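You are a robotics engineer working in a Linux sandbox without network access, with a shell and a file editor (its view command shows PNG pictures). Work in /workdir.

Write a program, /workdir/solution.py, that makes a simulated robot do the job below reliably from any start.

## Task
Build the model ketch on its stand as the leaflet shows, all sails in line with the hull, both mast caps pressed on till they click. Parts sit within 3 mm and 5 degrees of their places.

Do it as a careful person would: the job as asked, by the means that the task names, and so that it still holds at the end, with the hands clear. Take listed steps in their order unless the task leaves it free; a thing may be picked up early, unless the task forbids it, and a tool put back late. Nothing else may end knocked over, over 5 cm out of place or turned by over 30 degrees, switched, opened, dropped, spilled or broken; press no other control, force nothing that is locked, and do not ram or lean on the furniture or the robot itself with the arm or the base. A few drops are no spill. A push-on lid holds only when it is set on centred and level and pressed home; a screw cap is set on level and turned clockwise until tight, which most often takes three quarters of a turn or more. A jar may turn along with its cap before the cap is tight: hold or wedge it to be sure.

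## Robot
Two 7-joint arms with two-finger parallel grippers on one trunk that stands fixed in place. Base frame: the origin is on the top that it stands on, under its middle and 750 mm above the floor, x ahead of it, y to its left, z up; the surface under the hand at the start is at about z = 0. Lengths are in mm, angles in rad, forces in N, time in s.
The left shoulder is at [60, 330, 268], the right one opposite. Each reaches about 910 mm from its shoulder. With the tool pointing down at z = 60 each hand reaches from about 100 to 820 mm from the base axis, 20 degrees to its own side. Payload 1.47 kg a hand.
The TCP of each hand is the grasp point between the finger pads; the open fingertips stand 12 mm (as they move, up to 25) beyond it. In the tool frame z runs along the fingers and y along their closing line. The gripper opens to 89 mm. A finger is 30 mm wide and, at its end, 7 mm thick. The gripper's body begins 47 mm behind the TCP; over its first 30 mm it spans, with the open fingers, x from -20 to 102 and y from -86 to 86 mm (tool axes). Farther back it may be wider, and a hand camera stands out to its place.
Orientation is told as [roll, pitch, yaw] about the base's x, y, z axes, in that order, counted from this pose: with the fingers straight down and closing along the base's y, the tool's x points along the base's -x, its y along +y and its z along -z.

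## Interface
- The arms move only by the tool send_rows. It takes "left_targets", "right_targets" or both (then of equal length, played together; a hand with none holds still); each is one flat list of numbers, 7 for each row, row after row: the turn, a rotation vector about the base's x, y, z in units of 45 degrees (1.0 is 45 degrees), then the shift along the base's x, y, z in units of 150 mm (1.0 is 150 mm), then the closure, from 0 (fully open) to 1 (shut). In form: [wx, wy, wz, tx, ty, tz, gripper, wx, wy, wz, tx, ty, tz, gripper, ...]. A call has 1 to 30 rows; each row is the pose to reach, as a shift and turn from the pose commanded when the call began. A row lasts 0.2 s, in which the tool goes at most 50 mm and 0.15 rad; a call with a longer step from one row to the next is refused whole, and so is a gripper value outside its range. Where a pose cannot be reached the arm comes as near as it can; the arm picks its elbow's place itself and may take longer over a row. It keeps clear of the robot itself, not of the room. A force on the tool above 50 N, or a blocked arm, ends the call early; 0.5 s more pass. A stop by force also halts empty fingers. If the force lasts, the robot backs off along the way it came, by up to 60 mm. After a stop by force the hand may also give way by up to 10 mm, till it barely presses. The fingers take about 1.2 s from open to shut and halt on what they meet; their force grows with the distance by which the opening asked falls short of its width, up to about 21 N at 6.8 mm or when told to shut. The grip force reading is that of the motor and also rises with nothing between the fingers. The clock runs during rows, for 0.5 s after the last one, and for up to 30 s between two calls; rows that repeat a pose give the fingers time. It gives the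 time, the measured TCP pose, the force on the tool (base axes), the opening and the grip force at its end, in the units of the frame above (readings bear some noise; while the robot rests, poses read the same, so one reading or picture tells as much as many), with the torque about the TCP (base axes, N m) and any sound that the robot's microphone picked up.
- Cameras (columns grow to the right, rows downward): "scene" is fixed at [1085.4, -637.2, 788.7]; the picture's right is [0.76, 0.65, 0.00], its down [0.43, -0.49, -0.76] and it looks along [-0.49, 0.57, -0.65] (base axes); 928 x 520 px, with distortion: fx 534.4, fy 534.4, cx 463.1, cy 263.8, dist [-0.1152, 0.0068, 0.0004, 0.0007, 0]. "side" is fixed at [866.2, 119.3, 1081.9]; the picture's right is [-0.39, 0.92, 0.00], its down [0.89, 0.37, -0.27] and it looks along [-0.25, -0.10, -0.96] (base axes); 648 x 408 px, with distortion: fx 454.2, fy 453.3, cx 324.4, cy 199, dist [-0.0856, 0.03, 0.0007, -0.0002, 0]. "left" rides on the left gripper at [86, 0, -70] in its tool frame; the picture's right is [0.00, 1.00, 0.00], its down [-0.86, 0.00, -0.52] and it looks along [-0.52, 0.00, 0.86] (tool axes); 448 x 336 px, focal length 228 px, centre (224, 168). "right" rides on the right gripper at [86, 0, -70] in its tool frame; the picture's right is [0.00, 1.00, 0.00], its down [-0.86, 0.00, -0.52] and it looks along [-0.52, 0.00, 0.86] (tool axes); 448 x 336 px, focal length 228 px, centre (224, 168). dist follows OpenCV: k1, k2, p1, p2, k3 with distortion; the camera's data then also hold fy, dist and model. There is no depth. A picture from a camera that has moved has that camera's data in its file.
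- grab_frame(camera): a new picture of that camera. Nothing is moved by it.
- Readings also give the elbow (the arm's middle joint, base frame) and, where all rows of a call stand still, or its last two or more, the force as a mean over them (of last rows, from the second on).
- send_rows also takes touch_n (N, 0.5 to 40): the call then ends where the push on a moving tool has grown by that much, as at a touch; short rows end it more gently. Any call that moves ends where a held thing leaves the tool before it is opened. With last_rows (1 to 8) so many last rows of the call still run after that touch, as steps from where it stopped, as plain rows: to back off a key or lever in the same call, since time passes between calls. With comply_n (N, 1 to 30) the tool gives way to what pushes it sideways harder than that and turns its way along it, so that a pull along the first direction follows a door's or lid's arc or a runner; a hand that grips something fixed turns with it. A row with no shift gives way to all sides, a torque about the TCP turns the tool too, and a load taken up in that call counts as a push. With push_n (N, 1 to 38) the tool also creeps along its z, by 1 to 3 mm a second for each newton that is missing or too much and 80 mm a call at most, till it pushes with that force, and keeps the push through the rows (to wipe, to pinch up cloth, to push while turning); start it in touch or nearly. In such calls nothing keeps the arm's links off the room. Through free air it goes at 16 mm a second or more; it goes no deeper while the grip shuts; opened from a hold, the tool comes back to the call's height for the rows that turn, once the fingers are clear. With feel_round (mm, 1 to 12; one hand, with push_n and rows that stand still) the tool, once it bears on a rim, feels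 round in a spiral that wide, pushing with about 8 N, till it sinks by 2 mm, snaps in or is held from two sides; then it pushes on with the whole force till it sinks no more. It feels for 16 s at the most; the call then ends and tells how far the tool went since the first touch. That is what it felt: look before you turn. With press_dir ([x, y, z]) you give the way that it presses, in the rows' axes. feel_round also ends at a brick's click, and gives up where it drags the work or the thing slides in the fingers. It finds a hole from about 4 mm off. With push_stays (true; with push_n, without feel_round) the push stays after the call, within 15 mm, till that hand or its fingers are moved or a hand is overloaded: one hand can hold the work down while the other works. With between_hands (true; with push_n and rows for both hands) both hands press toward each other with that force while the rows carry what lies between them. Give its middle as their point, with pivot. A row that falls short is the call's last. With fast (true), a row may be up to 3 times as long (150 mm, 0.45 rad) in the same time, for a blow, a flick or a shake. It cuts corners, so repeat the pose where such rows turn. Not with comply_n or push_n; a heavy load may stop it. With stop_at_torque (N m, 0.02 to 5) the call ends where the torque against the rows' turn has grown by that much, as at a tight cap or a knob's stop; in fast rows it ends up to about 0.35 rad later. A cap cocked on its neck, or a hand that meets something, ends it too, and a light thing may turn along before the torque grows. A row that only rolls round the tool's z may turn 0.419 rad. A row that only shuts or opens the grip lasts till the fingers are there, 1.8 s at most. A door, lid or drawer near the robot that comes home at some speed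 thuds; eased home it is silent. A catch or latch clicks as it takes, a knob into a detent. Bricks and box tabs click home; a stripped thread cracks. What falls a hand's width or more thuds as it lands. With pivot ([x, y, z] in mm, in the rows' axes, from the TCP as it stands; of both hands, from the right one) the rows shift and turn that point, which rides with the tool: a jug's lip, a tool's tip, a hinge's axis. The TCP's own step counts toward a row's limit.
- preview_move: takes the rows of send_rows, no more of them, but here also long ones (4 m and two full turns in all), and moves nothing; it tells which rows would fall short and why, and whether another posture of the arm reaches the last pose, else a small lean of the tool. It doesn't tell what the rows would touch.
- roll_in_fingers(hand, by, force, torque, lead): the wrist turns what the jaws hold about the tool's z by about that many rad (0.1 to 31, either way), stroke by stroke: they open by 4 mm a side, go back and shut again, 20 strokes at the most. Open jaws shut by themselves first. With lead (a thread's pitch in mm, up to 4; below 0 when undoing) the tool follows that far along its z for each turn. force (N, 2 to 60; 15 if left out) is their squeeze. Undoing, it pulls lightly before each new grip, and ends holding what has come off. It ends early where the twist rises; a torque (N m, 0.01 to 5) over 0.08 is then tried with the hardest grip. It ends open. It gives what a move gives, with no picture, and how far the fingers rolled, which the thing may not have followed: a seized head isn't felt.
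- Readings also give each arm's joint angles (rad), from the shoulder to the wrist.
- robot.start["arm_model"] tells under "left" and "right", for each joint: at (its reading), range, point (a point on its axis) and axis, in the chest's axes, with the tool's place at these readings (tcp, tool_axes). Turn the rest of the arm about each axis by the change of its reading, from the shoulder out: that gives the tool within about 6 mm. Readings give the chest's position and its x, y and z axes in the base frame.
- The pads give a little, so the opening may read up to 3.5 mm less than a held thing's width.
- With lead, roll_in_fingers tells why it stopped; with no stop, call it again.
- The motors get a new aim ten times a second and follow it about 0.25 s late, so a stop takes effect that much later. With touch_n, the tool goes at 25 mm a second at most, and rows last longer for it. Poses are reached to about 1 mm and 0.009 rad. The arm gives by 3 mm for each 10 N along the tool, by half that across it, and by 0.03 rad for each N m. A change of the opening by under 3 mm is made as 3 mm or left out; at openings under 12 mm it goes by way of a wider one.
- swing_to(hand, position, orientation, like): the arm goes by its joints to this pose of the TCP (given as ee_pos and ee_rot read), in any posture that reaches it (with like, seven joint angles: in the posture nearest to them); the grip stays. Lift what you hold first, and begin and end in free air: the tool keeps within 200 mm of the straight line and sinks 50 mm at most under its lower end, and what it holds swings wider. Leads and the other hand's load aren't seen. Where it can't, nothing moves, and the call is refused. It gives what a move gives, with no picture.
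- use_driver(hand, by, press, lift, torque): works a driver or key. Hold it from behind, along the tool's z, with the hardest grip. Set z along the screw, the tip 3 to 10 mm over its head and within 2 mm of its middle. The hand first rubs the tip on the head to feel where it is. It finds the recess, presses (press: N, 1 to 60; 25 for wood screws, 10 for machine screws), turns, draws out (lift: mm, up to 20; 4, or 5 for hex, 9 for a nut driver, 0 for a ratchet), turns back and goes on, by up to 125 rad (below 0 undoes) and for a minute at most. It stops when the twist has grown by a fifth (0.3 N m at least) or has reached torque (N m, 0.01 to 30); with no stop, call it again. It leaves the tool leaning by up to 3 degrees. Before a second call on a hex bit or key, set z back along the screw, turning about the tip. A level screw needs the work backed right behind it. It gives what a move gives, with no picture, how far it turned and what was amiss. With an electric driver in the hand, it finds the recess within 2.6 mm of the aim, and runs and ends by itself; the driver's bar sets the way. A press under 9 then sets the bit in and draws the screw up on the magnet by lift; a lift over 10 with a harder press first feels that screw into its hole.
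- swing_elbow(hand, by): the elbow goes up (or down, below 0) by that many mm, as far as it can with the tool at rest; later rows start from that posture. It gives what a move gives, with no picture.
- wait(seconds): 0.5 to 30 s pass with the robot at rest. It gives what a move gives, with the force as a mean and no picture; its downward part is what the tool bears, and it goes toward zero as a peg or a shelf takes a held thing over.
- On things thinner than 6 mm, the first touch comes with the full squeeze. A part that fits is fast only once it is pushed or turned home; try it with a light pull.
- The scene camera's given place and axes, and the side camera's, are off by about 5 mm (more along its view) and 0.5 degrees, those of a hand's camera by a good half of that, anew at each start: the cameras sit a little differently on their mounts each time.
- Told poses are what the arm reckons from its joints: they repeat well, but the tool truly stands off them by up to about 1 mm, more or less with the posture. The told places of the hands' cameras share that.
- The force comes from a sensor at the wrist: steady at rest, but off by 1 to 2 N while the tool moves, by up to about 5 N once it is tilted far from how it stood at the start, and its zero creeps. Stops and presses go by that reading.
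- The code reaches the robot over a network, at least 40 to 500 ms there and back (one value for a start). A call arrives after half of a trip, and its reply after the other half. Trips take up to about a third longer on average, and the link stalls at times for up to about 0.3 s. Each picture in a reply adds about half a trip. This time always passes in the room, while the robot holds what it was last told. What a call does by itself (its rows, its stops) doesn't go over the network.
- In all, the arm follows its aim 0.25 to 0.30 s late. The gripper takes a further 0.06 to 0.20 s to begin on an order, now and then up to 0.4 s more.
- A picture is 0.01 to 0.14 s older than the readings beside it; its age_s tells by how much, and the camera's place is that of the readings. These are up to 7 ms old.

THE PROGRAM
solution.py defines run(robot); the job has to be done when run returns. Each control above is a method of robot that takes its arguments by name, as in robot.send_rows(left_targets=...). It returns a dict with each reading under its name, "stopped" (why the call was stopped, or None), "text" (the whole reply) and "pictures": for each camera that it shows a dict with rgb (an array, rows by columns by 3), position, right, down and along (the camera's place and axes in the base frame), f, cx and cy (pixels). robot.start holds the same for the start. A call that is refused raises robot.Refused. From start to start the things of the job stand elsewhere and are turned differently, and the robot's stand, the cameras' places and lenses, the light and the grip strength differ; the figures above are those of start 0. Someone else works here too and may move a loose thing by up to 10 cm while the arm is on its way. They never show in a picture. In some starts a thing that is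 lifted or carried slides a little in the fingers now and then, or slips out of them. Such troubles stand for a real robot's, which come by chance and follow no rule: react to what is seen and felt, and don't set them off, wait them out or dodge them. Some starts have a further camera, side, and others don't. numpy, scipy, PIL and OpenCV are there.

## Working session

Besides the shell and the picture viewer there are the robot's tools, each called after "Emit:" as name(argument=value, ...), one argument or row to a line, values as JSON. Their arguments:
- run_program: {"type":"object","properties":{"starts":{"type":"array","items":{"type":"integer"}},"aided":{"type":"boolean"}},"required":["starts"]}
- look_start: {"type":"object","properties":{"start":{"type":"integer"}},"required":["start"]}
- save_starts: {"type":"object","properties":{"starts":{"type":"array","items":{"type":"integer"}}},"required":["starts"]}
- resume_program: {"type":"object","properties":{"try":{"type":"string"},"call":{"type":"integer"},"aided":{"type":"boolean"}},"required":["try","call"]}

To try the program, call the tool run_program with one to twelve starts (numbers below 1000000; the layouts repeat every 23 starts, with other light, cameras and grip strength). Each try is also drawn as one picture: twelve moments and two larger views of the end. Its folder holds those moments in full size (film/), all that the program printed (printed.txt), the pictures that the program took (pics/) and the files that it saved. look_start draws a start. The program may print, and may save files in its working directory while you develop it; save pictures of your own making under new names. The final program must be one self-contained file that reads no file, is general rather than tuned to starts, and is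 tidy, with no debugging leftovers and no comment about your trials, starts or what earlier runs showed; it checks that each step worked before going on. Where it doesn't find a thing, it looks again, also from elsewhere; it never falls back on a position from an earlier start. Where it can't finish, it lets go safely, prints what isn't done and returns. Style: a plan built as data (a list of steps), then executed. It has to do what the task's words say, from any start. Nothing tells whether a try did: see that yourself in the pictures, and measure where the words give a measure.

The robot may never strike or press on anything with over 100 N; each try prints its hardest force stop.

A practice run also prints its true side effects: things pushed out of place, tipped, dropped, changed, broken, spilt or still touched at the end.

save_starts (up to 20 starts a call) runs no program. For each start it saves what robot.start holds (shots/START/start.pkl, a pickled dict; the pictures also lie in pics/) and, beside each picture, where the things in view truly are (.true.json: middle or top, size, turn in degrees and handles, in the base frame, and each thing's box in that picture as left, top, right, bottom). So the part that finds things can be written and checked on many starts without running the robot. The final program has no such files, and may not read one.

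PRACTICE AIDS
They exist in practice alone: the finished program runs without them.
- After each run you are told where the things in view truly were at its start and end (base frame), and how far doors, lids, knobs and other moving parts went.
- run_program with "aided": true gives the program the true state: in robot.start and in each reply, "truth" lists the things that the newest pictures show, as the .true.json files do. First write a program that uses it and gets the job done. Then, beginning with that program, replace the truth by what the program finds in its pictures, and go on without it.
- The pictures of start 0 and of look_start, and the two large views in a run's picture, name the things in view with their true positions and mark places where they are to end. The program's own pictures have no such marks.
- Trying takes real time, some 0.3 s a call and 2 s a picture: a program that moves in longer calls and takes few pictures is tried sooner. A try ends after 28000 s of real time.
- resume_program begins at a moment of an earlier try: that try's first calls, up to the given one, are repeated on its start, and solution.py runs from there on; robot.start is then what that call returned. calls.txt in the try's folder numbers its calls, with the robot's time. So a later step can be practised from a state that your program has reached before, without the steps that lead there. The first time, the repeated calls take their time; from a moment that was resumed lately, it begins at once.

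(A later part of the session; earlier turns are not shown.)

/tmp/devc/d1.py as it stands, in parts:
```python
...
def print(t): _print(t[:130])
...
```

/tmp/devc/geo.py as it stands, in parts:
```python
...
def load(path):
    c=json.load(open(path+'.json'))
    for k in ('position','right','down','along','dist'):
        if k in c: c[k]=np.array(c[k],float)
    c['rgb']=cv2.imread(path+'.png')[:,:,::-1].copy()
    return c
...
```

```bash
cd /workdir; cat dev/p2_parts.py dev/p7_find.py dev/d1.py
```

```text
# ---------------------------------------------------------------- the hand

def finger_tip(opening):
    """How far the fingertips stand beyond the TCP."""
    return np.sqrt(55.0 ** 2 - (opening / 2 - 8.9) ** 2) - 30.0


def finger_poses(opening):
    return [turn(EZ, a) @ shift(0, opening / 2, finger_tip(opening)) for a in (0, 180)]


PAD = [(-13, -1.7), (13, -1.7), (14.3, -3), (14.3, -36), (13, -37.2), (-13, -37.2), (-14.3, -36), (-14.3, -3)]
FINGER = Shape(Solid([[(x, y, z) for x, z in PAD] for y in (0.1, 2.1)], creased=False),
               box(-15.4, 15.4, 2.5, -39, -1.9, None, 4.6, creased=False), box(-7.9, 7.9, 3.4, -48, -11.9, None, 10.5, creased=False),
               Solid([[(x, y, z) for y, z in ((4, -40), (14, -37), (51, -59), (43, -85), (0, -85))] for x in (-18, 18)],
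                     drawn=False))
FINGER_BULK = Shape(box(-15.5, 15.5, 3.5, -45, 0, None, 3.5), *FINGER.solids[2:])
PALM = Shape(Solid([rectangle(-24, 24, -50, 50, -45), rectangle(-38, 38, -50, 50, -150)]),
             lathe(0, [(-292, 38), (-150, 38)], None), box(-53, -26, 17, -114, -76, None), box(-10, 10, 10, -177, -155, None, -46),
             plate([(72, -80), (94, -60), (108, -84), (86, -101)], 15, None),
             plate([(36, -115), (78, -86), (86, -96), (36, -128)], 6, None), spacing=20)


# ---------------------------------------------------------------- the kit (x to the bow, z up, as built)

@dataclass
class Pinch:
    """Where the pads may bear on a part, and how wide it is there."""
    point: tuple
    width: float
    across: tuple = (0, 1, 0)
    cost: float = 0.0
    skews: tuple = (0,)  # by how many degrees the jaws may sit askew on it, to fetch the part from afar


class Makeshift(Pinch):
    """A pinch that does not serve to fit a part, but only to fetch it or to turn it over."""


@dataclass(eq=False)
class Kind:
    """What is known of a part."""
    shape: Shape
    pinches: list = ()
    symmetry: int = 1  # how many turns about its z leave it the same
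    entry: float = 0.0  # how far it travels from first meeting its seat till it is home
    way: tuple = (0, 0, -1)  # the direction of that travel
    berth: tuple = (0, 0, 0)  # by how much it is kept to one side till that travel begins
    holder: np.ndarray = None  # its pose in the tray's holder, if it comes in one
    draw: float = 0.0  # how far it has to be drawn up to be clear of that holder
    firm: float = 2.5  # the push (N) at which it counts as stopped
    snap: float = 0.0  # the last of its travel, for which it has to be pressed
    play: float = 4.5  # the degrees by which it may seem turned in its seat
    pivot: tuple = None  # the point about which it can lean or turn in its seat
    sheet: tuple = None  # where it is held to trim it, if it turns freely about its z
    rests: tuple = ()  # the sides that it may lie on, if not all on which it is steady
    sure: float = 0.42  # the likeness from which no better fit need be looked for
    tints: np.ndarray = None  # seen from above and from below

    @property
    def large(self):
        return self.shape.radius > 40

    @property
    def swivels(self):
        return self.sheet is not None


def waterline(stern, bow, beam, transom, stem, z):
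    u = np.linspace(-1, 1, 21)
    half = np.where(u < 0, beam - (beam - transom) * np.abs(u) ** 2.25, beam - (beam - stem) * np.abs(u) ** 2.6)
    side = np.c_[np.interp(u, (-1, 1), (stern, bow)), -half, np.full(21, z)]
    return np.r_[side, side[::-1] * (1, -1, 1)]


def lens(length, width, z):
    u = np.linspace(-1, 1, 13)
    side = np.c_[u * length, -0.3 - width * (1 - np.abs(u) ** 2.28), np.full(13, z)]
    return np.r_[side, side[::-1] * (1, -1, 1)]


def mast(height):
    shape = Shape(lathe(0, [(0, 1.7), (4, 3.85), (height - 24, 3.85)], "orange"),
                  lathe(0, [(height - 24, 3.85), (height - 4, 3.85), (height, 1.7)], "white"))
    return shape, [Pinch((0, 0, height - 20), 7.7), Pinch((0, 0, height - 50), 7.7, cost=0.5), Makeshift((0, 0, 0.3 * height), 7.7, cost=2)]


def spar(start, end, radius):
    start, end = (np.array([x, 0, z]) for x, z in (start, end))
    return lathe(0, [(0, radius), (np.linalg.norm(end - start), radius)], "orange", pose=shift(*start) @ align(EZ, end - start))


def sail(height, sheet, colour):
    spars = [spar(*sheet[:2], 1.9), spar(*sheet[2:], 2.4)] if len(sheet) == 4 else []
    shape = Shape(lathe(0, [(0, 6.8), (height, 6.8)], colour), mark(circle(0, 0, height, 4.3)), mark(circle(0, 0, 0, 4.3)[::-1]),
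                  plate(sheet, 1.6, colour), *spars)
    lying = Makeshift((0, 0, 4), 13.6, EX, 3) if spars else Makeshift((0, 0, height / 2), height, EZ, 3)
    faces = [Makeshift((x * share, 0, z + (1 - share) * (height / 2 - z)), 3.2, cost=4) for x, z in sheet[1:-1] for share in (0.6, 0.8)]
    return shape, [Pinch((0, 0, height - 12), 13.6), Pinch((0, 0, height - 30), 13.6, cost=0.3), lying, *faces]


def hollow(x, y):
    return mark(rectangle(-x, x, -y, y, 0)[::-1])


def hull_pinches(z, width):
    return [Pinch((-3, 0, z), width, skews=range(-24, 25, 8)), *[Pinch((x, 0, z), width, cost=3) for x in (-28, 22)]]


ROUND = 24
LYING = turn(EY, 90)
RED_TOP = (-142, 154, 27, 11.9, 0.4)
RED_HULL = Shape(
    Solid([waterline(-125, 115, 9, 4, 0.4, 0), waterline(-137, 148, 23.5, 10, 0.4, 15), waterline(*RED_TOP, 25)],
          "red", drawn=False),
    mark(waterline(*RED_TOP, 25)), *[lathe(x, [(25, 4), (33.6, 4), (35, 2.5)], "brass") for x in (-70, 60)], spacing=3)
BLUE_HULL = Shape(
    Solid([waterline(*RED_TOP, -22), waterline(-155.3, 163.6, 29.2, 16.9, 2.2, 0)], "deck"),
    box(-148.5, -137.5, 5.5, 0, 12.5, "brass"), mark(rectangle(-147.3, -138.7, -4.3, 4.3, 12.5)),
    *[lathe(x, [(0, 7.8), (24, 7.8)], "brass") for x in (-95, 50)], *[mark(circle(x, 0, 24, 5.5)) for x in (-95, 50)],
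    box(-76, -48, 11, 0, 4, "teak"), lathe(-29, [(0, 2.9), (8.4, 2.9)], "teak"), box(1, 25, 5, 0, 4, "teak"),
    box(69, 83, 7, 0, 4, "teak"), box(93.4, 112.6, 4.1, 0, 15.4, "brass"), box(116, 120, 6, 0, 10.3, "brass"),
    box(128, 152, 6.5, 0, 10.4, "brass"), spacing=2.5)
RUDDER = Shape(
    box(-3, 3, 3, 0, 14.6, "orange"), box(-25.4, 7.7, 5.8, 14.6, 26, "white"),
    lathe(0, [(7.7, 2.1), (30.6, 2.1)], "orange", pose=shift(z=23.1) @ LYING),
    plate([(-23, 14.6), (-34.7, -24.2), (-32.8, -41), (-11.7, -41), (-11.7, 14.6)], 2, "tan"))
BOWSPRIT = Shape(
    Solid([apply(LYING, rectangle(-w, w, -w, w, z)) for z, w in ((0, 2.7), (2, 4), (61, 4))], "orange"),
    lathe(0, [(61, 3.8), (79, 3)], "orange", pose=LYING), lathe(0, [(79, 3), (94.5, 2.5)], "white", pose=LYING))
CABIN = Shape(box(-18.3, 18.3, 15.4, 0, 19.4, "teak"), lathe(0, [(19.4, 3.2), (28, 3.2)], "brass"), hollow(14.8, 11.8))
HATCH = Shape(Solid([rectangle(-w, w, -w, w, z) for z, w in ((0, 10.9), (11.8, 10.9), (14, 9.8))], "green"), hollow(7.8, 7.8))
DINGHY = Shape(Solid([lens(26.8, 11.3, 0), lens(26.3, 11.4, 7.8), lens(23.7, 8.25, 13.5), lens(20.5, 0.4, 17.3)], "yellow"),
               hollow(12.8, 5.8))
CASK = Shape(lathe(0, [(0, 7.8), (6, 8), (14, 8), (19.9, 7.15)], "oak"), mark(circle(0, 0, 0, 3.7)[::-1]))
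BUOY = Shape(lathe(0, [(4.2 * (1 - np.cos(a)), 7.7 + 4.2 * np.sin(a)) for a in np.linspace(0, np.pi, 7)], "buoy"),
             mark(circle(0, 0, 5, 3.7)))
DOME, DOME_RADIUS = (0, 0, 11.5), 7.45
CAP = Shape(lathe(0, [(0, DOME_RADIUS), *[(DOME[2] + DOME_RADIUS * np.sin(a), DOME_RADIUS * np.cos(a)) for a in np.radians((0, 27, 54, 78))]], "brass"),
            mark(circle(0, 0, 0, 5.8)[::-1]))
FORESAIL = Shape(box(-8, 8, 1.5, 0, 21, "canvas"), plate([(-39.4, 23), (99.5, 17), (-39.3, 151.1)], 1.5, "canvas"))

KINDS = {
    "red hull": Kind(RED_HULL, [*hull_pinches(22, 54), Makeshift((-3, 0, 16), 48, cost=3), Makeshift((60, 0, 30), 8, EX, 8)],
                     entry=12, sure=0.6),
    "blue hull": Kind(BLUE_HULL, [*hull_pinches(-3, 57.8), Makeshift((-3, 0, -18), 55.4, cost=3), Makeshift((50, 0, 14), 15.6, EX, 5)],
                      entry=10, sure=0.48),
    "rudder": Kind(RUDDER, [Pinch((-8, 0, 21), 11.8), *[Makeshift((-22.9, y, -28), 22.6, EX, 3) for y in (-2, 2)],
                            Makeshift((24, 0, 23.1), 4.2, EZ, 6), Makeshift((-21, 0, -20), 4, cost=6)],
                   entry=12.5, berth=(-7, 0, 0), holder=shift(-335, -100, 45), draw=15, firm=0.9),
    "bowsprit": Kind(BOWSPRIT, [Pinch((54, 0, 1), 8)], entry=32, way=(-1, 0, 0), holder=shift(277, -100, 14), rests=(-EZ,)),
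    "cask": Kind(CASK, [Pinch((0, 0, 12), 16.1), Pinch((0, 0, 16), 16.1, cost=1), Pinch((0, 0, 10), 20, EZ, 2)], ROUND, entry=8.4),
    "cabin": Kind(CABIN, [Pinch((0, 0, 11), 30.8), Pinch((0, 0, 11), 36.6, EX, 1)], 2, entry=5, sure=0.36),
    "dinghy": Kind(DINGHY, [Pinch((0, 0, 7), 23.8), Pinch((0, 0, 6), 53, EX, 2), Makeshift((0, 0, 3), 23.8, cost=1)], 2, entry=5),
    "hatch": Kind(HATCH, [Pinch((0, 0, 8), 22.1), *[Makeshift((5, 0, z), 22.1, cost=1) for z in (3, 10)]], 4, entry=5),
    "lifebuoy": Kind(BUOY, [Pinch((0, 0, 4.2), 23.8)], ROUND, entry=9, play=12, rests=(-EZ,), sure=0.36),
    "short mast": Kind(*mast(120), ROUND, entry=24, holder=shift(-380, -25, 0), draw=24, pivot=(0, 0, 12)),
    "long mast": Kind(*mast(196), ROUND, entry=24, holder=shift(410, -25, 0), draw=24, pivot=(0, 0, 12)),
    "small sail": Kind(*sail(80, [(-6, 12.7), (-83.1, 14), (-56.5, 104.6), (-6, 77.4)], "tan"), entry=96,
                       holder=shift(-245, 5, 0), draw=80, pivot=(0, 0, 40), sheet=(-52, 0, 92)),
    "large sail": Kind(*sail(94, [(-6, 13.5), (-127, 16), (-89.8, 130.3), (-6, 90.8)], "tan"), entry=172,
                       holder=shift(-220, 90, 0), draw=94, pivot=(0, 0, 40), sheet=(-78, 0, 118)),
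    "topsail": Kind(*sail(63, [(-6, 3.3), (-84.1, 41), (-6, 62)], "canvas"), entry=78,
                    holder=shift(410, 90, 0), draw=63, pivot=(0, 0, 40), sheet=(-70, 0, 34)),
    "foresail": Kind(FORESAIL, [*[Pinch((x, 0, z), 3) for x, z in ((15, 80), (35, 60), (-5, 100))], Makeshift((70, 0, 30), 3, cost=4),
                                *[Makeshift((0, y, 7), 16, EX, 3) for y in (-1.5, 1.5)]], entry=16,
                     holder=shift(270, 10, 0), draw=16),
    "mizzen cap": Kind(CAP, [Pinch((0, 0, 7), 15.1), Pinch((0, 0, 9.5), 19, EZ, 4)], ROUND, entry=12, snap=2.5, play=12),
}
KINDS["main cap"] = KINDS["mizzen cap"]

TINTS = {  # brightness, redness and yellowness, as logarithms and counted from the board's grey
    "red hull": (-0.2, 0.7, 0.4), "blue hull": (-0.16, 0.19, 0.38), "rudder": (-0.1, 0.2, 0.22), "bowsprit": (-0.18, 0.32, 0.64),
    "cask": (-0.34, 0.22, 0.37), "cabin": (-0.3, 0.19, 0.17), "dinghy": (-0.15, 0.18, 1.02), "hatch": (-0.42, -0.42, 0.04),
    "lifebuoy": (-0.13, 0.42, 0.42), "short mast": (-0.15, 0.28, 0.55), "long mast": (-0.15, 0.28, 0.6),
    "small sail": (-0.65, 0.55, 0.68), "large sail": (-0.65, 0.55, 0.68), "topsail": (0, 0.07, 0.17), "foresail": (0, 0.07, 0.17),
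    "main cap": (-0.42, 0.2, 0.7),
}
UNDERSIDE_TINTS = {"blue hull": (-0.55, -0.31, -0.59)}
for name, tint in TINTS.items():
    KINDS[name].tints = np.array([tint, UNDERSIDE_TINTS.get(name, tint)])

BOARD_HEIGHT = 11.0
BOARD = Shape(box(-405, 435, 170, -BOARD_HEIGHT, 0, "grey", -50), spacing=8)
STAND = Shape(box(-99.5, 99.5, 39.6, 0, 17.3, "slate"),
              *[lathe(x, [(17.3, 9.6), (30, 7.7)], "brass") for x in (-45, 45)],
              *[lathe(x, [(30, 3.4), (40.5, 3.4), (42, 2.2)], "brass") for x in (-45, 45)], spacing=3)
TRAY = Shape(*BOARD.solids, *STAND.solids, spacing=6)
HOLDERS = Shape(
    *[lathe(x, [(0, 13), (24, 13)], "teak", -25) for x in (-380, 410)], box(-342.8, -327.2, 7.6, 0, 57, "teak", -100),
    box(256.7, 283.3, 7.4, 0, 16, "teak", 10), *[box(x - 3, x + 3, 11, 0, 10, "teak", -100) for x in (291, 335)],
    *[lathe(x, [(0, 3.8), (height, 3.8)], "teak", y, drawn=False)
      for x, y, height in ((-245, 5, 60), (-220, 90, 60), (410, 90, 50))])
LEANING = turn(EY, 63.2)
LEAFLET = Shape(Solid([apply(LEANING, rectangle(-303, 0, -210.4, 210.4, z)) for z in (-3, 0)], "white"),
                box(-165, 0, 212, 0, 2, "white", drawn=False),
                *[mark(apply(LEANING, rectangle(-98.5 - 87.6 * row, -10.9 - 87.6 * row, 100 * column, 100 * column + 100, 0.1)))
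                  for row in range(3) for column in range(-2, 2) if (row + column) % 2], spacing=8)


# ---------------------------------------------------------------- finding things

HOP = 7.0  # from how high a small part may be let go, if the fingers are in the way when it is turned over


def find_tray(view):
    tray = Body(None, TRAY)
    seeds = [shift(x, y, BOARD_HEIGHT) @ turn(EZ, a)
             for x in range(400, 701, 100) for y in range(-250, 251, 100) for a in range(70, 111, 2)]
    best = [pose for _, pose in sweep(tray, [view], (), seeds, (50, 50, 0), 1.7)[:4]]
    score = seek(tray, [view], (), best, (8, 8, 0), (5, 5, 0.5, 0.2, 0.2, 1), 4)
    note(f"tray {score:.2f} {tray.pose[:3, 3].round(1)}")
    return tray.pose


def find_leaflet(views, tray):
    leaflet = Body(None, LEAFLET)
    seeds = [tray @ shift(x, y, -BOARD_HEIGHT) @ turn(EZ, a)
             for x in (-100, 0, 100) for y in (150, 250) for a in range(-114, -65, 2)]
    best = [pose for _, pose in sweep(leaflet, views, (), seeds, (50, 50, 0), 1.4)[:4]]
    score = seek(leaflet, views, (), best, (8, 8, 0), (5, 5, 0.5, 0.2, 0.2, 1), 4)
    note(f"leaflet {score:.2f} {leaflet.pose[:3, 3].round(1)}")
    return leaflet.pose


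@cache
def rests_of(kind, tumbled):
    """The directions in a part's frame that may point down when it lies on a flat top. Untumbled, only round ones lie on their sides."""
    if kind.rests:
        return kind.rests
    corners = kind.shape.corners - kind.shape.centroid
    faces = ConvexHull(corners).equations
    likes = likes_of(kind)[:, :3, :3]
    rocked = unit(circle(0, 0, 7, 1, 12))
    found = []
    for *down, depth in faces[np.argsort(-faces[:, 3])]:
        steady = (apply(align(EZ, down), rocked) @ corners.T).max(1).min() > -depth
        if steady and depth > 2.5 * faces[:, 3].max() and all((likes @ down @ other).max() < 0.9 for other in found):
            found.append(np.array(down))
    return [rest for rest in found if tumbled or rest[2] < -0.99 or kind.symmetry == ROUND and rest[2] < 0.9]


def levelled(kind, pose):
    """The pose nearest to a given one in which a part can lie on a flat top."""
    downs = [(pose @ like)[:3, :3] @ rest for rest in rests_of(kind, True) for like in likes_of(kind)]
    return about(apply(pose, kind.shape.middle), align(min(downs, key=lambda down: down[2]), -EZ)) @ pose


def lowered(shape, pose, level):
    return shift(z=level - apply(pose, shape.corners)[:, 2].min()) @ pose


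def leaning(tray, shape, pose):
    """The poses in which a thing that lies level near the board's edge might lean on that edge instead."""
    middle = apply(pose, shape.middle)
    local = apply(inv(tray), middle) - BOARD.middle
    beyond = np.abs(local[:2]) - BOARD.size[:2] / 2
    out = tray[:3, beyond.argmax()] * np.sign(local[beyond.argmax()])
    if not -8 < beyond.max() < ((middle - apply(pose, shape.corners)) @ out).max() + 6:
        return []
    return [lowered(shape, about(middle, turn(np.cross(EZ, out), a)) @ pose, tray[2, 3] - BOARD_HEIGHT) for a in range(0, 50, 7)]


def recognise(part, views, blockers, tray, poses, reach):
    """Fits a loose part where it lies best, about one of the level poses. Gives its agreement."""
    levels = np.unique(ground(tray, apply(poses[0], part.shape.middle) + circle(0, 0, 0, reach + 6)))
    flat = [lowered(part.shape, pose, level) for pose in poses for level in levels]
    tilted = [other for pose in poses for other in leaning(tray, part.shape, pose)]
    found = [(seek(part, views, blockers, flat, (reach, reach, 0), (3, 3, 0.5, 0.7, 0.7, 4)), part.pose)]
    if tilted:
        found.append((seek(part, views, blockers, tilted, (reach, reach, 0), (3, 3, 1, 4, 4, 4)) - 0.03, part.pose))
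    if len(views) > 1:
        found.append((seek(part, views, blockers, [max(found, key=first)[1]], (3, 3, 6), (3, 3, 3, 6, 6, 4)) - 0.07, part.pose))
    score, part.pose = max(found, key=first)
    return score


def spun(part, pose, degrees):
    return [about(apply(pose, part.shape.middle), turn(EZ, a)) @ pose for a in degrees]


def strangeness(kind, pose, tints):
    """How much tints speak against a part that lies like this, on the scale of agreements."""
    under = np.clip(0.5 - pose[2, 2], 0, 1)
    tint = (1 - under, under) @ kind.tints
    spread = np.array([0.25, 0.05, 0.09]) + np.abs(tint) * (0, 0.15, 0.1) + np.ptp(kind.tints, axis=0) * under * (1.1 - under)
    return 0.03 * (((tints - tint) / spread) ** 2).sum(-1).clip(max=20)


def tint_of(body, views, blockers):
    """The mean tint of the pixels in which a body should show."""
    seen = [np.zeros((1, 3))]
    for view in views:
        points = apply(view.place(body), body.shape.skin[0])
        hidden = obscured(np.zeros(3), points, [*blockers, *fingers_of(view)], view.place)
        v, u = np.nonzero(view.cover([body]))
        nearest = cKDTree(view.pixels(points)).query(np.c_[u, v])[1]
        seen.append(view.tints()[v, u][~hidden[nearest]])
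    return np.concatenate(seen).mean(0)


class Chart:
    """The table as views show it from above, less what known bodies cover."""

    def __init__(self, views, known, centre, reach, pitch):
        self.spots = apply(centre, grid((*reach, 0), pitch)).reshape(2 * int(reach[1] / pitch) + 1, -1, 3)
        self.axes, self.pitch = centre[:3, :2], pitch
        self.layers = [(view, view.tints(), 1 - cv2.dilate(view.cover([*known, *fingers_of(view)]), np.ones((5, 5)))) for view in views]
        self.levels = {}

    def level(self, z):
        """The grain and the tints at a height."""
        if z not in self.levels:
            spots, total, weight = self.spots * (1, 1, 0) + EZ * z, 0, 0.02
            for view, tints, free in self.layers:
                pixels, rays = view.project(spots), view.pose[:3, 3] - spots
                steepness = unit(rays)[..., 2] ** 8 * (300 / rays[..., 2]) ** 2
                share = np.float32(view.sample(pixels, free) * view.inside(pixels) * steepness)[..., None]
                grain = cv2.GaussianBlur(grain_of(view.sample(pixels)), (0, 0), 0.8)
                total, weight = total + np.dstack([grain, view.sample(pixels, tints)]) * share, weight + share
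            self.levels[z] = cv2.split(total / weight)
        return self.levels[z]

    def match(self, kind, pose):
        """How well the chart shows a part that lies like this, for each spot under its middle."""
        shape, half = kind.shape, int(kind.shape.radius / self.pitch) + 2
        middle = apply(pose, shape.middle)

        def pixels(points):
            return (apply(pose, points) - middle) @ self.axes / self.pitch + half

        index = shape.outline(apply(inv(pose), middle + 400 * EZ))
        tangents = shape.tangents[index] @ pose[:3, :3].T @ self.axes
        lengths = np.linalg.norm(tangents, axis=1) * shape.lengths[index]
        if lengths.sum() < 20:
            return np.full(self.spots.shape[:2], -np.inf)
        edges = np.zeros((2 * half + 1, 2 * half + 1, 2), np.float32)
        np.add.at(edges, tuple(pixels(shape.points[index]).round().astype(int).T[::-1]),
                  -grain_across(unit(tangents)) * lengths[:, None] / (lengths.sum() + 20))
        face = paint(np.zeros(edges.shape[:2], np.float32), [pixels(solid.corners) for solid in shape.solids])
        layers = self.level(4 * round(np.average(apply(pose, shape.points[index])[:, 2], weights=lengths) / 4))
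        found = [cv2.filter2D(layer, -1, kernel, borderType=cv2.BORDER_CONSTANT)
                 for layer, kernel in zip(layers, [*cv2.split(edges), *[face / face.sum()] * 3])]
        return found[0] + found[1] - 0.5 * strangeness(kind, pose, np.dstack(found[2:]))

    def guesses(self, kind, rests, levels, count):
        """The likeliest poses of a part that lies at one of the levels."""
        shape = kind.shape
        poses = [lowered(shape, pose, level) for level in levels
                 for pose in postures(kind, np.zeros(3), rests, min(20, 130 * self.pitch / shape.radius))]
        best, which = np.full(self.spots.shape[:2], -np.inf), np.zeros(self.spots.shape[:2], int)
        for k, pose in enumerate(poses):
            scores = self.match(kind, pose)
            which[scores > best] = k
            best = np.maximum(best, scores)
        peaks = np.argwhere(best == cv2.dilate(best, np.ones((11, 11))))
        peaks = peaks[np.argsort(-best[tuple(peaks.T)])[:count]]
        return [(best[v, u], shift(*(self.spots[v, u] - apply(poses[which[v, u]], shape.middle))[:2]) @ poses[which[v, u]]) for v, u in peaks]


def likeness(part, views, blockers):
    """How much the views speak for a part's being where it is believed to be. Its tint counts fully only if it stands loose."""
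    doubt = strangeness(part.kind, part.pose, tint_of(part, views, blockers)) * (1 if part.support == "ground" and not part.tumbled else 0.4)
    return agreement([(view, part) for view in views], blockers)[0] - doubt


def postures(kind, middle, rests, step):
    """The ways in which a part may lie with its middle at a point."""
    return [shift(*middle) @ turn(EZ, a) @ align(rest, -EZ) @ shift(*-kind.shape.middle) for rest in rests
            for a in np.arange(0, 360 / kind.symmetry if abs(rest[2]) > 0.99 else 360, step)]


def candidates(kind, tumbled, views, known, tray, centre, reach):
    """The places round a centre where a part of a kind may lie, with their likenesses, the best first."""
    part, rests, large, found = Part(None, kind.shape, kind=kind, tumbled=tumbled), rests_of(kind, tumbled), kind.large, []
    chart = Chart(views, known, centre, reach, 3.5 if large else 2)
    for _, guess in chart.guesses(kind, rests, np.unique(ground(tray, chart.spots)), 4 if large else 6):
        middle = apply(guess, kind.shape.middle)
        showing = sorted((view for view in views if view.shows(middle[None])[0]), key=lambda view: view.remoteness(middle))[:4]
        if showing:
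            poses = spun(part, guess, (-2, 0, 2, 178, 180, 182)) if large else postures(kind, middle, rests, 20)
            recognise(part, showing, known, tray, poses, 14 if large else 9)
            found.append((likeness(part, showing, known), part.pose))
    return sorted(found, key=first, reverse=True)


def lead_of_best(part, believed, views, blockers, tray):
    """Fits a loose part near a pose. Tells by how much that fit is better than one the other way round."""
    kind = part.kind
    if kind.large:
        poses = spun(part, levelled(kind, believed), range(-6, 7, 2))
    else:
        poses = postures(kind, apply(believed, kind.shape.middle), rests_of(kind, part.tumbled), 12)
    best = recognise(part, views, blockers, tray, poses, 7), part.pose
    axes = (EZ, *part.pose[:3, :2].T) if part.tumbled and not kind.rests else (EZ,)
    turned = [levelled(kind, about(apply(best[1], kind.shape.middle), turn(axis, 180)) @ best[1]) for axis in axes]
    turned = [pose for pose in turned if mismatch(kind, pose, best[1]) > 90]
    rival = (recognise(part, views, blockers, tray, turned, 5), part.pose) if turned else (0, None)
    part.pose = max(best, rival, key=first)[1]
    note(f"    lead {best[0]:.2f} {rival[0]:.2f}")
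    return abs(best[0] - rival[0])


def free_places(part, rest, tray, bodies, shoulders):
    """Poses in which a part could be set down on one of its sides, on the board or before it; roomy and near ones first."""
    kind, shape, ranked = part.kind, part.shape, []
    things = cKDTree(Room(tray, bodies).points[:, :2])
    spots = apply(tray, grid((470, 286, 0), 26) + (15, 96, 0))
    spots = spots[(spots[:, 0] > 280) & ((np.abs(apply(inv(tray), spots)[:, :2]) > (280, 0)).all(1) | (ground(tray, spots) > 1))]
    spots[:, 2] = ground(tray, spots)
    distances = np.linalg.norm((spots[:, None] - shoulders)[..., :2], axis=2)
    reach = (np.abs(distances.min(1) - 430) / 80) ** 2 + np.linalg.norm(spots - middle_of(part), axis=1) / 250
    for pose in postures(kind, np.zeros(3), [rest], 30):
        pose = lowered(shape, turn(EZ, heading(tray)) @ pose, 0)
        shadow = np.unique(np.round(apply(pose, shape.skin[0])[:, :2] / 10), axis=0) * 10
        gaps = things.query(spots[:, None, :2] + shadow, distance_upper_bound=50)[0].min(1)
        costs = np.where(gaps > 16, reach + ((50 - gaps).clip(0) / 15) ** 2, np.inf)
        for _ in range(5):
            k = costs.argmin()
            ranked.append((costs[k], shift(*spots[k]) @ pose))
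            costs[np.linalg.norm(spots - spots[k], axis=1) < 120] = np.inf
    return [pose for cost, pose in sorted(ranked, key=first)[:36] if cost < np.inf]


def toppling(part, pose):
    """A pose just above a given one from which a part falls into that. It leans toward the way the part lies now."""
    axis = np.cross(pose[:3, :3] @ part.pose[2, :3], EZ)
    leans = [about(apply(pose, part.shape.centroid), turn(axis, a)) @ pose for a in range(0, 60, 3)]
    lows = np.array([apply(lean, part.shape.corners)[:, 2].min() for lean in leans])
    return lowered(part.shape, leans[int(0.6 * lows.argmin())], lows[0] + HOP)


# ======== development harness
import pickle, time, os, traceback
DEV=dict(truth={},meta=[],t0=time.time(),job=None,calls=0,log=[],now=0)
TN={"red hull":"red lower hull","blue hull":"blue upper hull","cask":"water cask","hatch":"fore hatch","cabin":"deck cabin","main cap":"mast cap","mizzen cap":"mast cap"}
def note(text,part=None):
    extra=''
    if part is not None and part.pose is not None and part.carrier is None:
        extra=' at %s hd %.1f tilt %.1f'%(middle_of(part).round(1),heading(part.pose),angle(part.pose[:3,2],EZ))
        t=DEV['truth'].get(TN.get(part.name,part.name))
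        if t: extra+=' TRUE %s %s %s'%(t['centre'],t['yaw'],t['tilt'])
    line='[%d/%d t%d c%d v%d] '%(time.time()-DEV['t0'],time.process_time(),DEV['now'],DEV['calls'],len(DEV['meta']))+text+extra
    open('log.txt','a').write(line+'\n')
    if text.startswith('SETBACK') and LOUD and 'dev' not in text: print(line[:110])
class Spy:
    def __init__(s,robot): s.r=robot;s.start=robot.start;s.Refused=robot.Refused;s.see(robot.start)
    def see(s,r):
        DEV['now']=r.get('time',DEV['now'])
        for t in r.get('truth',[]) or []:
            if 'centre' in t: DEV['truth'][t['name']]=t
    def __getattr__(s,n):
        f=getattr(s.r,n)
        def call(**k):
            r=f(**k);DEV['calls']+=1;s.see(r)
            DEV['log'].append((n,{a:b for a,b in k.items() if 'targets' not in a},{a:b for a,b in r.items() if a not in ('pictures','truth','text')}))
            if r.get('heard'): note('   HEARD %s'%r['heard'])
            if r.get('stopped') and 'touch_n' not in k: note('   STOPPED %s'%r['stopped'][:90])
            return r
        return call
def state(job):
    return dict(arms=[(a.mount.pose.copy(),DEV['told'][a.side],a.shoulder,a.closure,a.offset) for a in job.arms],
        bodies={b.name:(None if b.pose is None else b.pose.copy(),b.carrier,getattr(b,'built',False),getattr(b,'support',None),getattr(b,'handy',None),getattr(b,'tumbled',None)) for b in [job.stand,job.board,job.holders,job.leaflet,*job.parts.values()]})
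def look(self):
    self.settle()
    picture=self.robot.grab_frame(camera=self.side)["pictures"][self.side]
    DEV['meta'].append(dict(side=self.side,tool=self.pose,open=self.opening,cam={k:(cv2.imencode('.png',v)[1] if k=='rgb' else v) for k,v in picture.items()},state=state(DEV['job']),truth=dict(DEV['truth'])))
    return self.view(picture)
Arm.look=look
_init=Workplace.__init__
def init(self,robot):
    _init(self,robot);DEV['job']=self;DEV['told']={a.side:a.mount.pose.copy() for a in self.arms}
Workplace.__init__=init
LOUD=True;STOP=None;EXTRA=None
_carry=Job.carry_out
def carry(self,action,*parts):
    if STOP and (action,*[p.name for p in parts])==STOP:
        if EXTRA: EXTRA(self)
        return Setback('dev stop')
    return _carry(self,action,*parts)
_search=Workplace.search
def search(self,part,*a):
    if DEV.get('lost',0)>=LOST: raise Setback('dev: no more searching')
    try: return _search(self,part,*a)
    except Setback as e:
        DEV['lost']=DEV.get('lost',0)+('nowhere' in str(e));raise
Workplace.search=search;LOST=1
_print=print
def print(t): _print(t[:130])
Job.carry_out=carry
_run=run
def run(robot):
    try: _run(Spy(robot))
    except Exception: print(traceback.format_exc()[-500:]);note(traceback.format_exc())
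    note('END')
    pickle.dump(DEV['meta'],open('meta.pkl','wb'));pickle.dump(DEV['log'],open('calls.pkl','wb'))
```

```bash
cd /workdir/dev; cat t22.py; echo ------; cat t39.py; echo -----; cat t15.py; echo ----; cat mk.sh lg.sh; python -c "
import pickle;p=pickle.load(open('poses.pkl','rb'));print(type(p),list(p)[:30]);k=list(p)[0];print({a:(getattr(b,'shape',b)) for a,b in p[k].items()})"; ls ../runs | tail -30
```

```text
"offline: make_handy with stubs"
from t15 import *
import devlib
P=pickle.load(open('poses.pkl','rb'))
row=[]
devlib.note=lambda t,p=None: row.append(t.strip()) if 'stopovers' in t else None
Job.locate=lambda s,p:None
def take(s,p,t): p.pose=p.pose@t.first;t.arm.held=p;row.append('%s:%s%.0f'%(p.name[:4],t.arm.side[0],t.cost))
def lay(s,arm,pose,tr,sup): p=arm.held;arm.held=None;p.pose=pose;p.support=sup;row.append('-> %s tilt %.0f'%(apply(inv(s.board.pose),middle_of(p)).round()[:2],angle(pose[:3,2],EZ)))
Job.take=take;Job.lay=lay
for s in map(int,sys.argv[1:]):
    job=job_of('025_start%d'%s);t0=time.time();row.clear()
    for (k,n),p in P.items():
        if k==s: job.parts[n].pose=p if n!='lifebuoy' else lowered(BUOY,p,ground(job.board.pose,p[:3,3]))
    for p in job.parts.values():
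        if p.pose is None: continue
        for o in job.parts.values():
            if not o.built and not o.handy and o.pose is not None: job.make_handy(o)
        tr=job.direct(p)
        if not tr or tr.cost>9: row.append('[%s %s]'%(p.name,tr and '%.0f'%tr.cost))
        p.pose=job.goal(p);p.built=True
    print(s,*row,'%.0fs'%(time.time()-t0),flush=True)
------
"far hulls: plan and route"
from t28 import *
def chain(job,p):
    for _ in range(3):
        t0=time.time();d=job.direct(p)
        if d and d.cost<=EASY: print('  direct',d.arm.side,round(d.cost));return
        s=job.stopover(p,d.cost-4 if d else HARD)
        if not s: print('  none',d and d.cost);return
        c,t,pose=s;arm=t.arm;print('  via',round(c),arm.side,round(t.cost),apply(pose,p.shape.middle).round(),round(heading(pose)),'skew %.0f'%np.degrees(np.arcsin(np.linalg.norm(np.cross(t.grasp[:3,1],t.pinch.across)))),'%.0fs'%(time.time()-t0))
        tool=shift(*job.way_out(p))@p.pose@t.first@t.grasp;arm.pose=arm.aim=tool;arm.wind=float(Posture(arm.shoulder,tool).wind);arm.opening=t.pinch.width
        p.pose,p.support,arm.held=inv(t.grasp),None,p
        goal=shift(z=20+25*p.kind.large)@pose@t.last@t.grasp
        try: L=route(arm,goal,job.room(arm));print('    route',len(L),[l[-1][:3,3].round().tolist() for l in L])
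        except NoWay: print('    NO WAY');why(job,arm,goal,arm.opening)
        p.pose,p.support,arm.held=pose@t.last,'ground',None;arm.pose=arm.aim=job.home(arm)
if __name__=='__main__':
  for run in sys.argv[1].split(','):
    job=job_of(run,17)
    for n in sys.argv[2].split(','):
        print(run,n);chain(job,job.parts[n])
-----
from devlib import *
exec(open("d1.py").read());print=_print
import glob,time
def job_of(run,k=-1,refit=True):
    "job in the state of view k, with all views"
    d=glob.glob('/workdir/runs/%s/'%run)[0]
    L=pickle.load(open(d+'meta.pkl','rb'))
    class R: start=pickle.load(open('../shots/0/start.pkl','rb'))
    job=Job(R());job.views=[];job.L=L
    S=L[k]['state']
    for a,s in zip(job.arms,S['arms']): a.mount.pose=s[0].copy();a.pose=a.aim=job.home(a)
    for b in [job.stand,job.board,job.holders,job.leaflet,*job.parts.values()]:
        x=S['bodies'][b.name];b.pose,b.carrier,b.built=x[:3]
        if len(x)>3: b.support,b.handy,b.tumbled=x[3:]
        elif isinstance(b,Part) and b.kind.holder is not None: b.support='holder'
        if b.built: b.pivot=b.kind.pivot
    for e in L:
        cam=dict(e['cam']);cam['rgb']=cv2.imdecode(cam['rgb'],1);a=job.arms[('left','right').index(e['side'])]
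        job.views.append(View(cam,a.mount,e['tool'],e['side'],e['open']))
    if run.startswith('025'):
        a=job.arms[1];views=[v for v in job.views if v.side==a.side];stand=Body(job.stand.pose,STAND)
        fit([(v,b) for v in views for b in [stand,*fingers_of(v)]],{stand:(2,2,1,.1,.1,.5),a.mount:(1,1,1,.35,.35,.35)},job.bodies(job.stand),(5,4,3,2,2))
    g=np.array([4.8,.05,.12])
    for v in job.views: v.balance(job.board.pose,job.bodies(),g);g=v.grey
    DEV['truth']=L[k]['truth'];DEV['job']=job
    return job
def note(text,part=None): print(text,'' if part is None else middle_of(part).round(1),flush=True)
def silhouette(view,body):
    m=np.zeros(view.size[::-1],np.uint8);P=view.place(body)
    for s in body.shape.solids:
        c=apply(P,s.corners);c=c[c[:,2]>15]
        if len(c)>2: cv2.fillConvexPoly(m,cv2.convexHull(np.int32(view.pixels(c).clip(-2000,2000)*8)),1,shift=3)
    return m>0
STARTS=(0,1,2,3,5,6,8,10,11,12,15,19)
if __name__=='__main__':
  out={}
  for s in STARTS:
    job=job_of('025_start%d'%s);known=job.bodies();row=[]
    for n in ('red hull','blue hull','cask','hatch','dinghy','cabin','lifebuoy','main cap'):
        p=job.parts[n];t=DEV['truth'][TN.get(n,n)];c=np.array(t['centre'])
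        vs=[v for v in job.views if v.inside(v.project(c),10) and (c-v.pose[:3,3])@v.pose[:3,2]>0]
        vs=sorted(vs,key=lambda v:np.linalg.norm(v.pose[:3,3]-c))[:4]
        if 'hull' in n: poses=[shift(*c)@turn(EZ,t['yaw']+a)@shift(*-p.shape.middle) for a in (-1,0,1)]
        else: poses=[shift(*c)@turn(EZ,a)@align(r,-EZ)@shift(*-p.shape.middle) for r in rests_of(p.kind) if r[2]<-.99 or p.kind.symmetry==ROUND and r[2]<.9 for a in range(0,360,20)]
        sc=recognise(p,vs,known,job.board.pose,poses,4)
        row.append('%s %.2f/%.0f'%(n[:4],sc,np.linalg.norm(middle_of(p)-c)))
        out[s,n]=p.pose
    print(s,*row,flush=True)
  pickle.dump(out,open('poses.pkl','wb'))
  for n,k in KINDS.items(): print(n,[r.round(1).tolist() for r in rests_of(k)])
import devlib;devlib.note=note
----
#!/bin/bash
cd /workdir/dev; cat "$@" > ../solution.py; python3 -m py_compile ../solution.py
#!/bin/bash
# lg.sh RUN from to  (log without the feed lines)
grep -n "" /workdir/runs/$1/log.txt | sed -n "$2,$3p" | grep -v -E "   left |handy\? .* [0-9]$|  press |  ease " | sed -E 's/\[[0-9]+\/[0-9]+ t([0-9]+) c[0-9]+ v([0-9]+)\]/t\1 v\2/; s/ +/ /g; s/\.0([],])/\1/g' | cut -c1-${4:-170}
<class 'dict'> [(0, 'red hull'), (0, 'blue hull'), (0, 'cask'), (0, 'hatch'), (0, 'dinghy'), (0, 'cabin'), (0, 'lifebuoy'), (0, 'main cap'), (1, 'red hull'), (1, 'blue hull'), (1, 'cask'), (1, 'hatch'), (1, 'dinghy'), (1, 'cabin'), (1, 'lifebuoy'), (1, 'main cap'), (2, 'red hull'), (2, 'blue hull'), (2, 'cask'), (2, 'hatch'), (2, 'dinghy'), (2, 'cabin'), (2, 'lifebuoy'), (2, 'main cap'), (3, 'red hull'), (3, 'blue hull'), (3, 'cask'), (3, 'hatch'), (3, 'dinghy'), (3, 'cabin')]
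027_start12
027_start19
027_start3
027_start6
027_start8
028_start0
028_start12
028_start3
028_start6
028_start8
029_start0
029_start11
029_start2
029_start3
029_start6
029_start8
030_start1
030_start10
030_start14
030_start4
030_start5
030_start7
031_start10
031_start4
031_start5
031_start7
032_start10
032_start4
032_start5
032_start7Traceback (most recent call last):
  File "<string>", line 2, in <module>
    import pickle;p=pickle.load(open('poses.pkl','rb'));print(type(p),list(p)[:30]);k=list(p)[0];print({a:(getattr(b,'shape',b)) for a,b in p[k].items()})
                                                                                                                                            ^^^^^^^^^^
AttributeError: 'numpy.ndarray' object has no attribute 'items'. Did you mean: 'item'?
```

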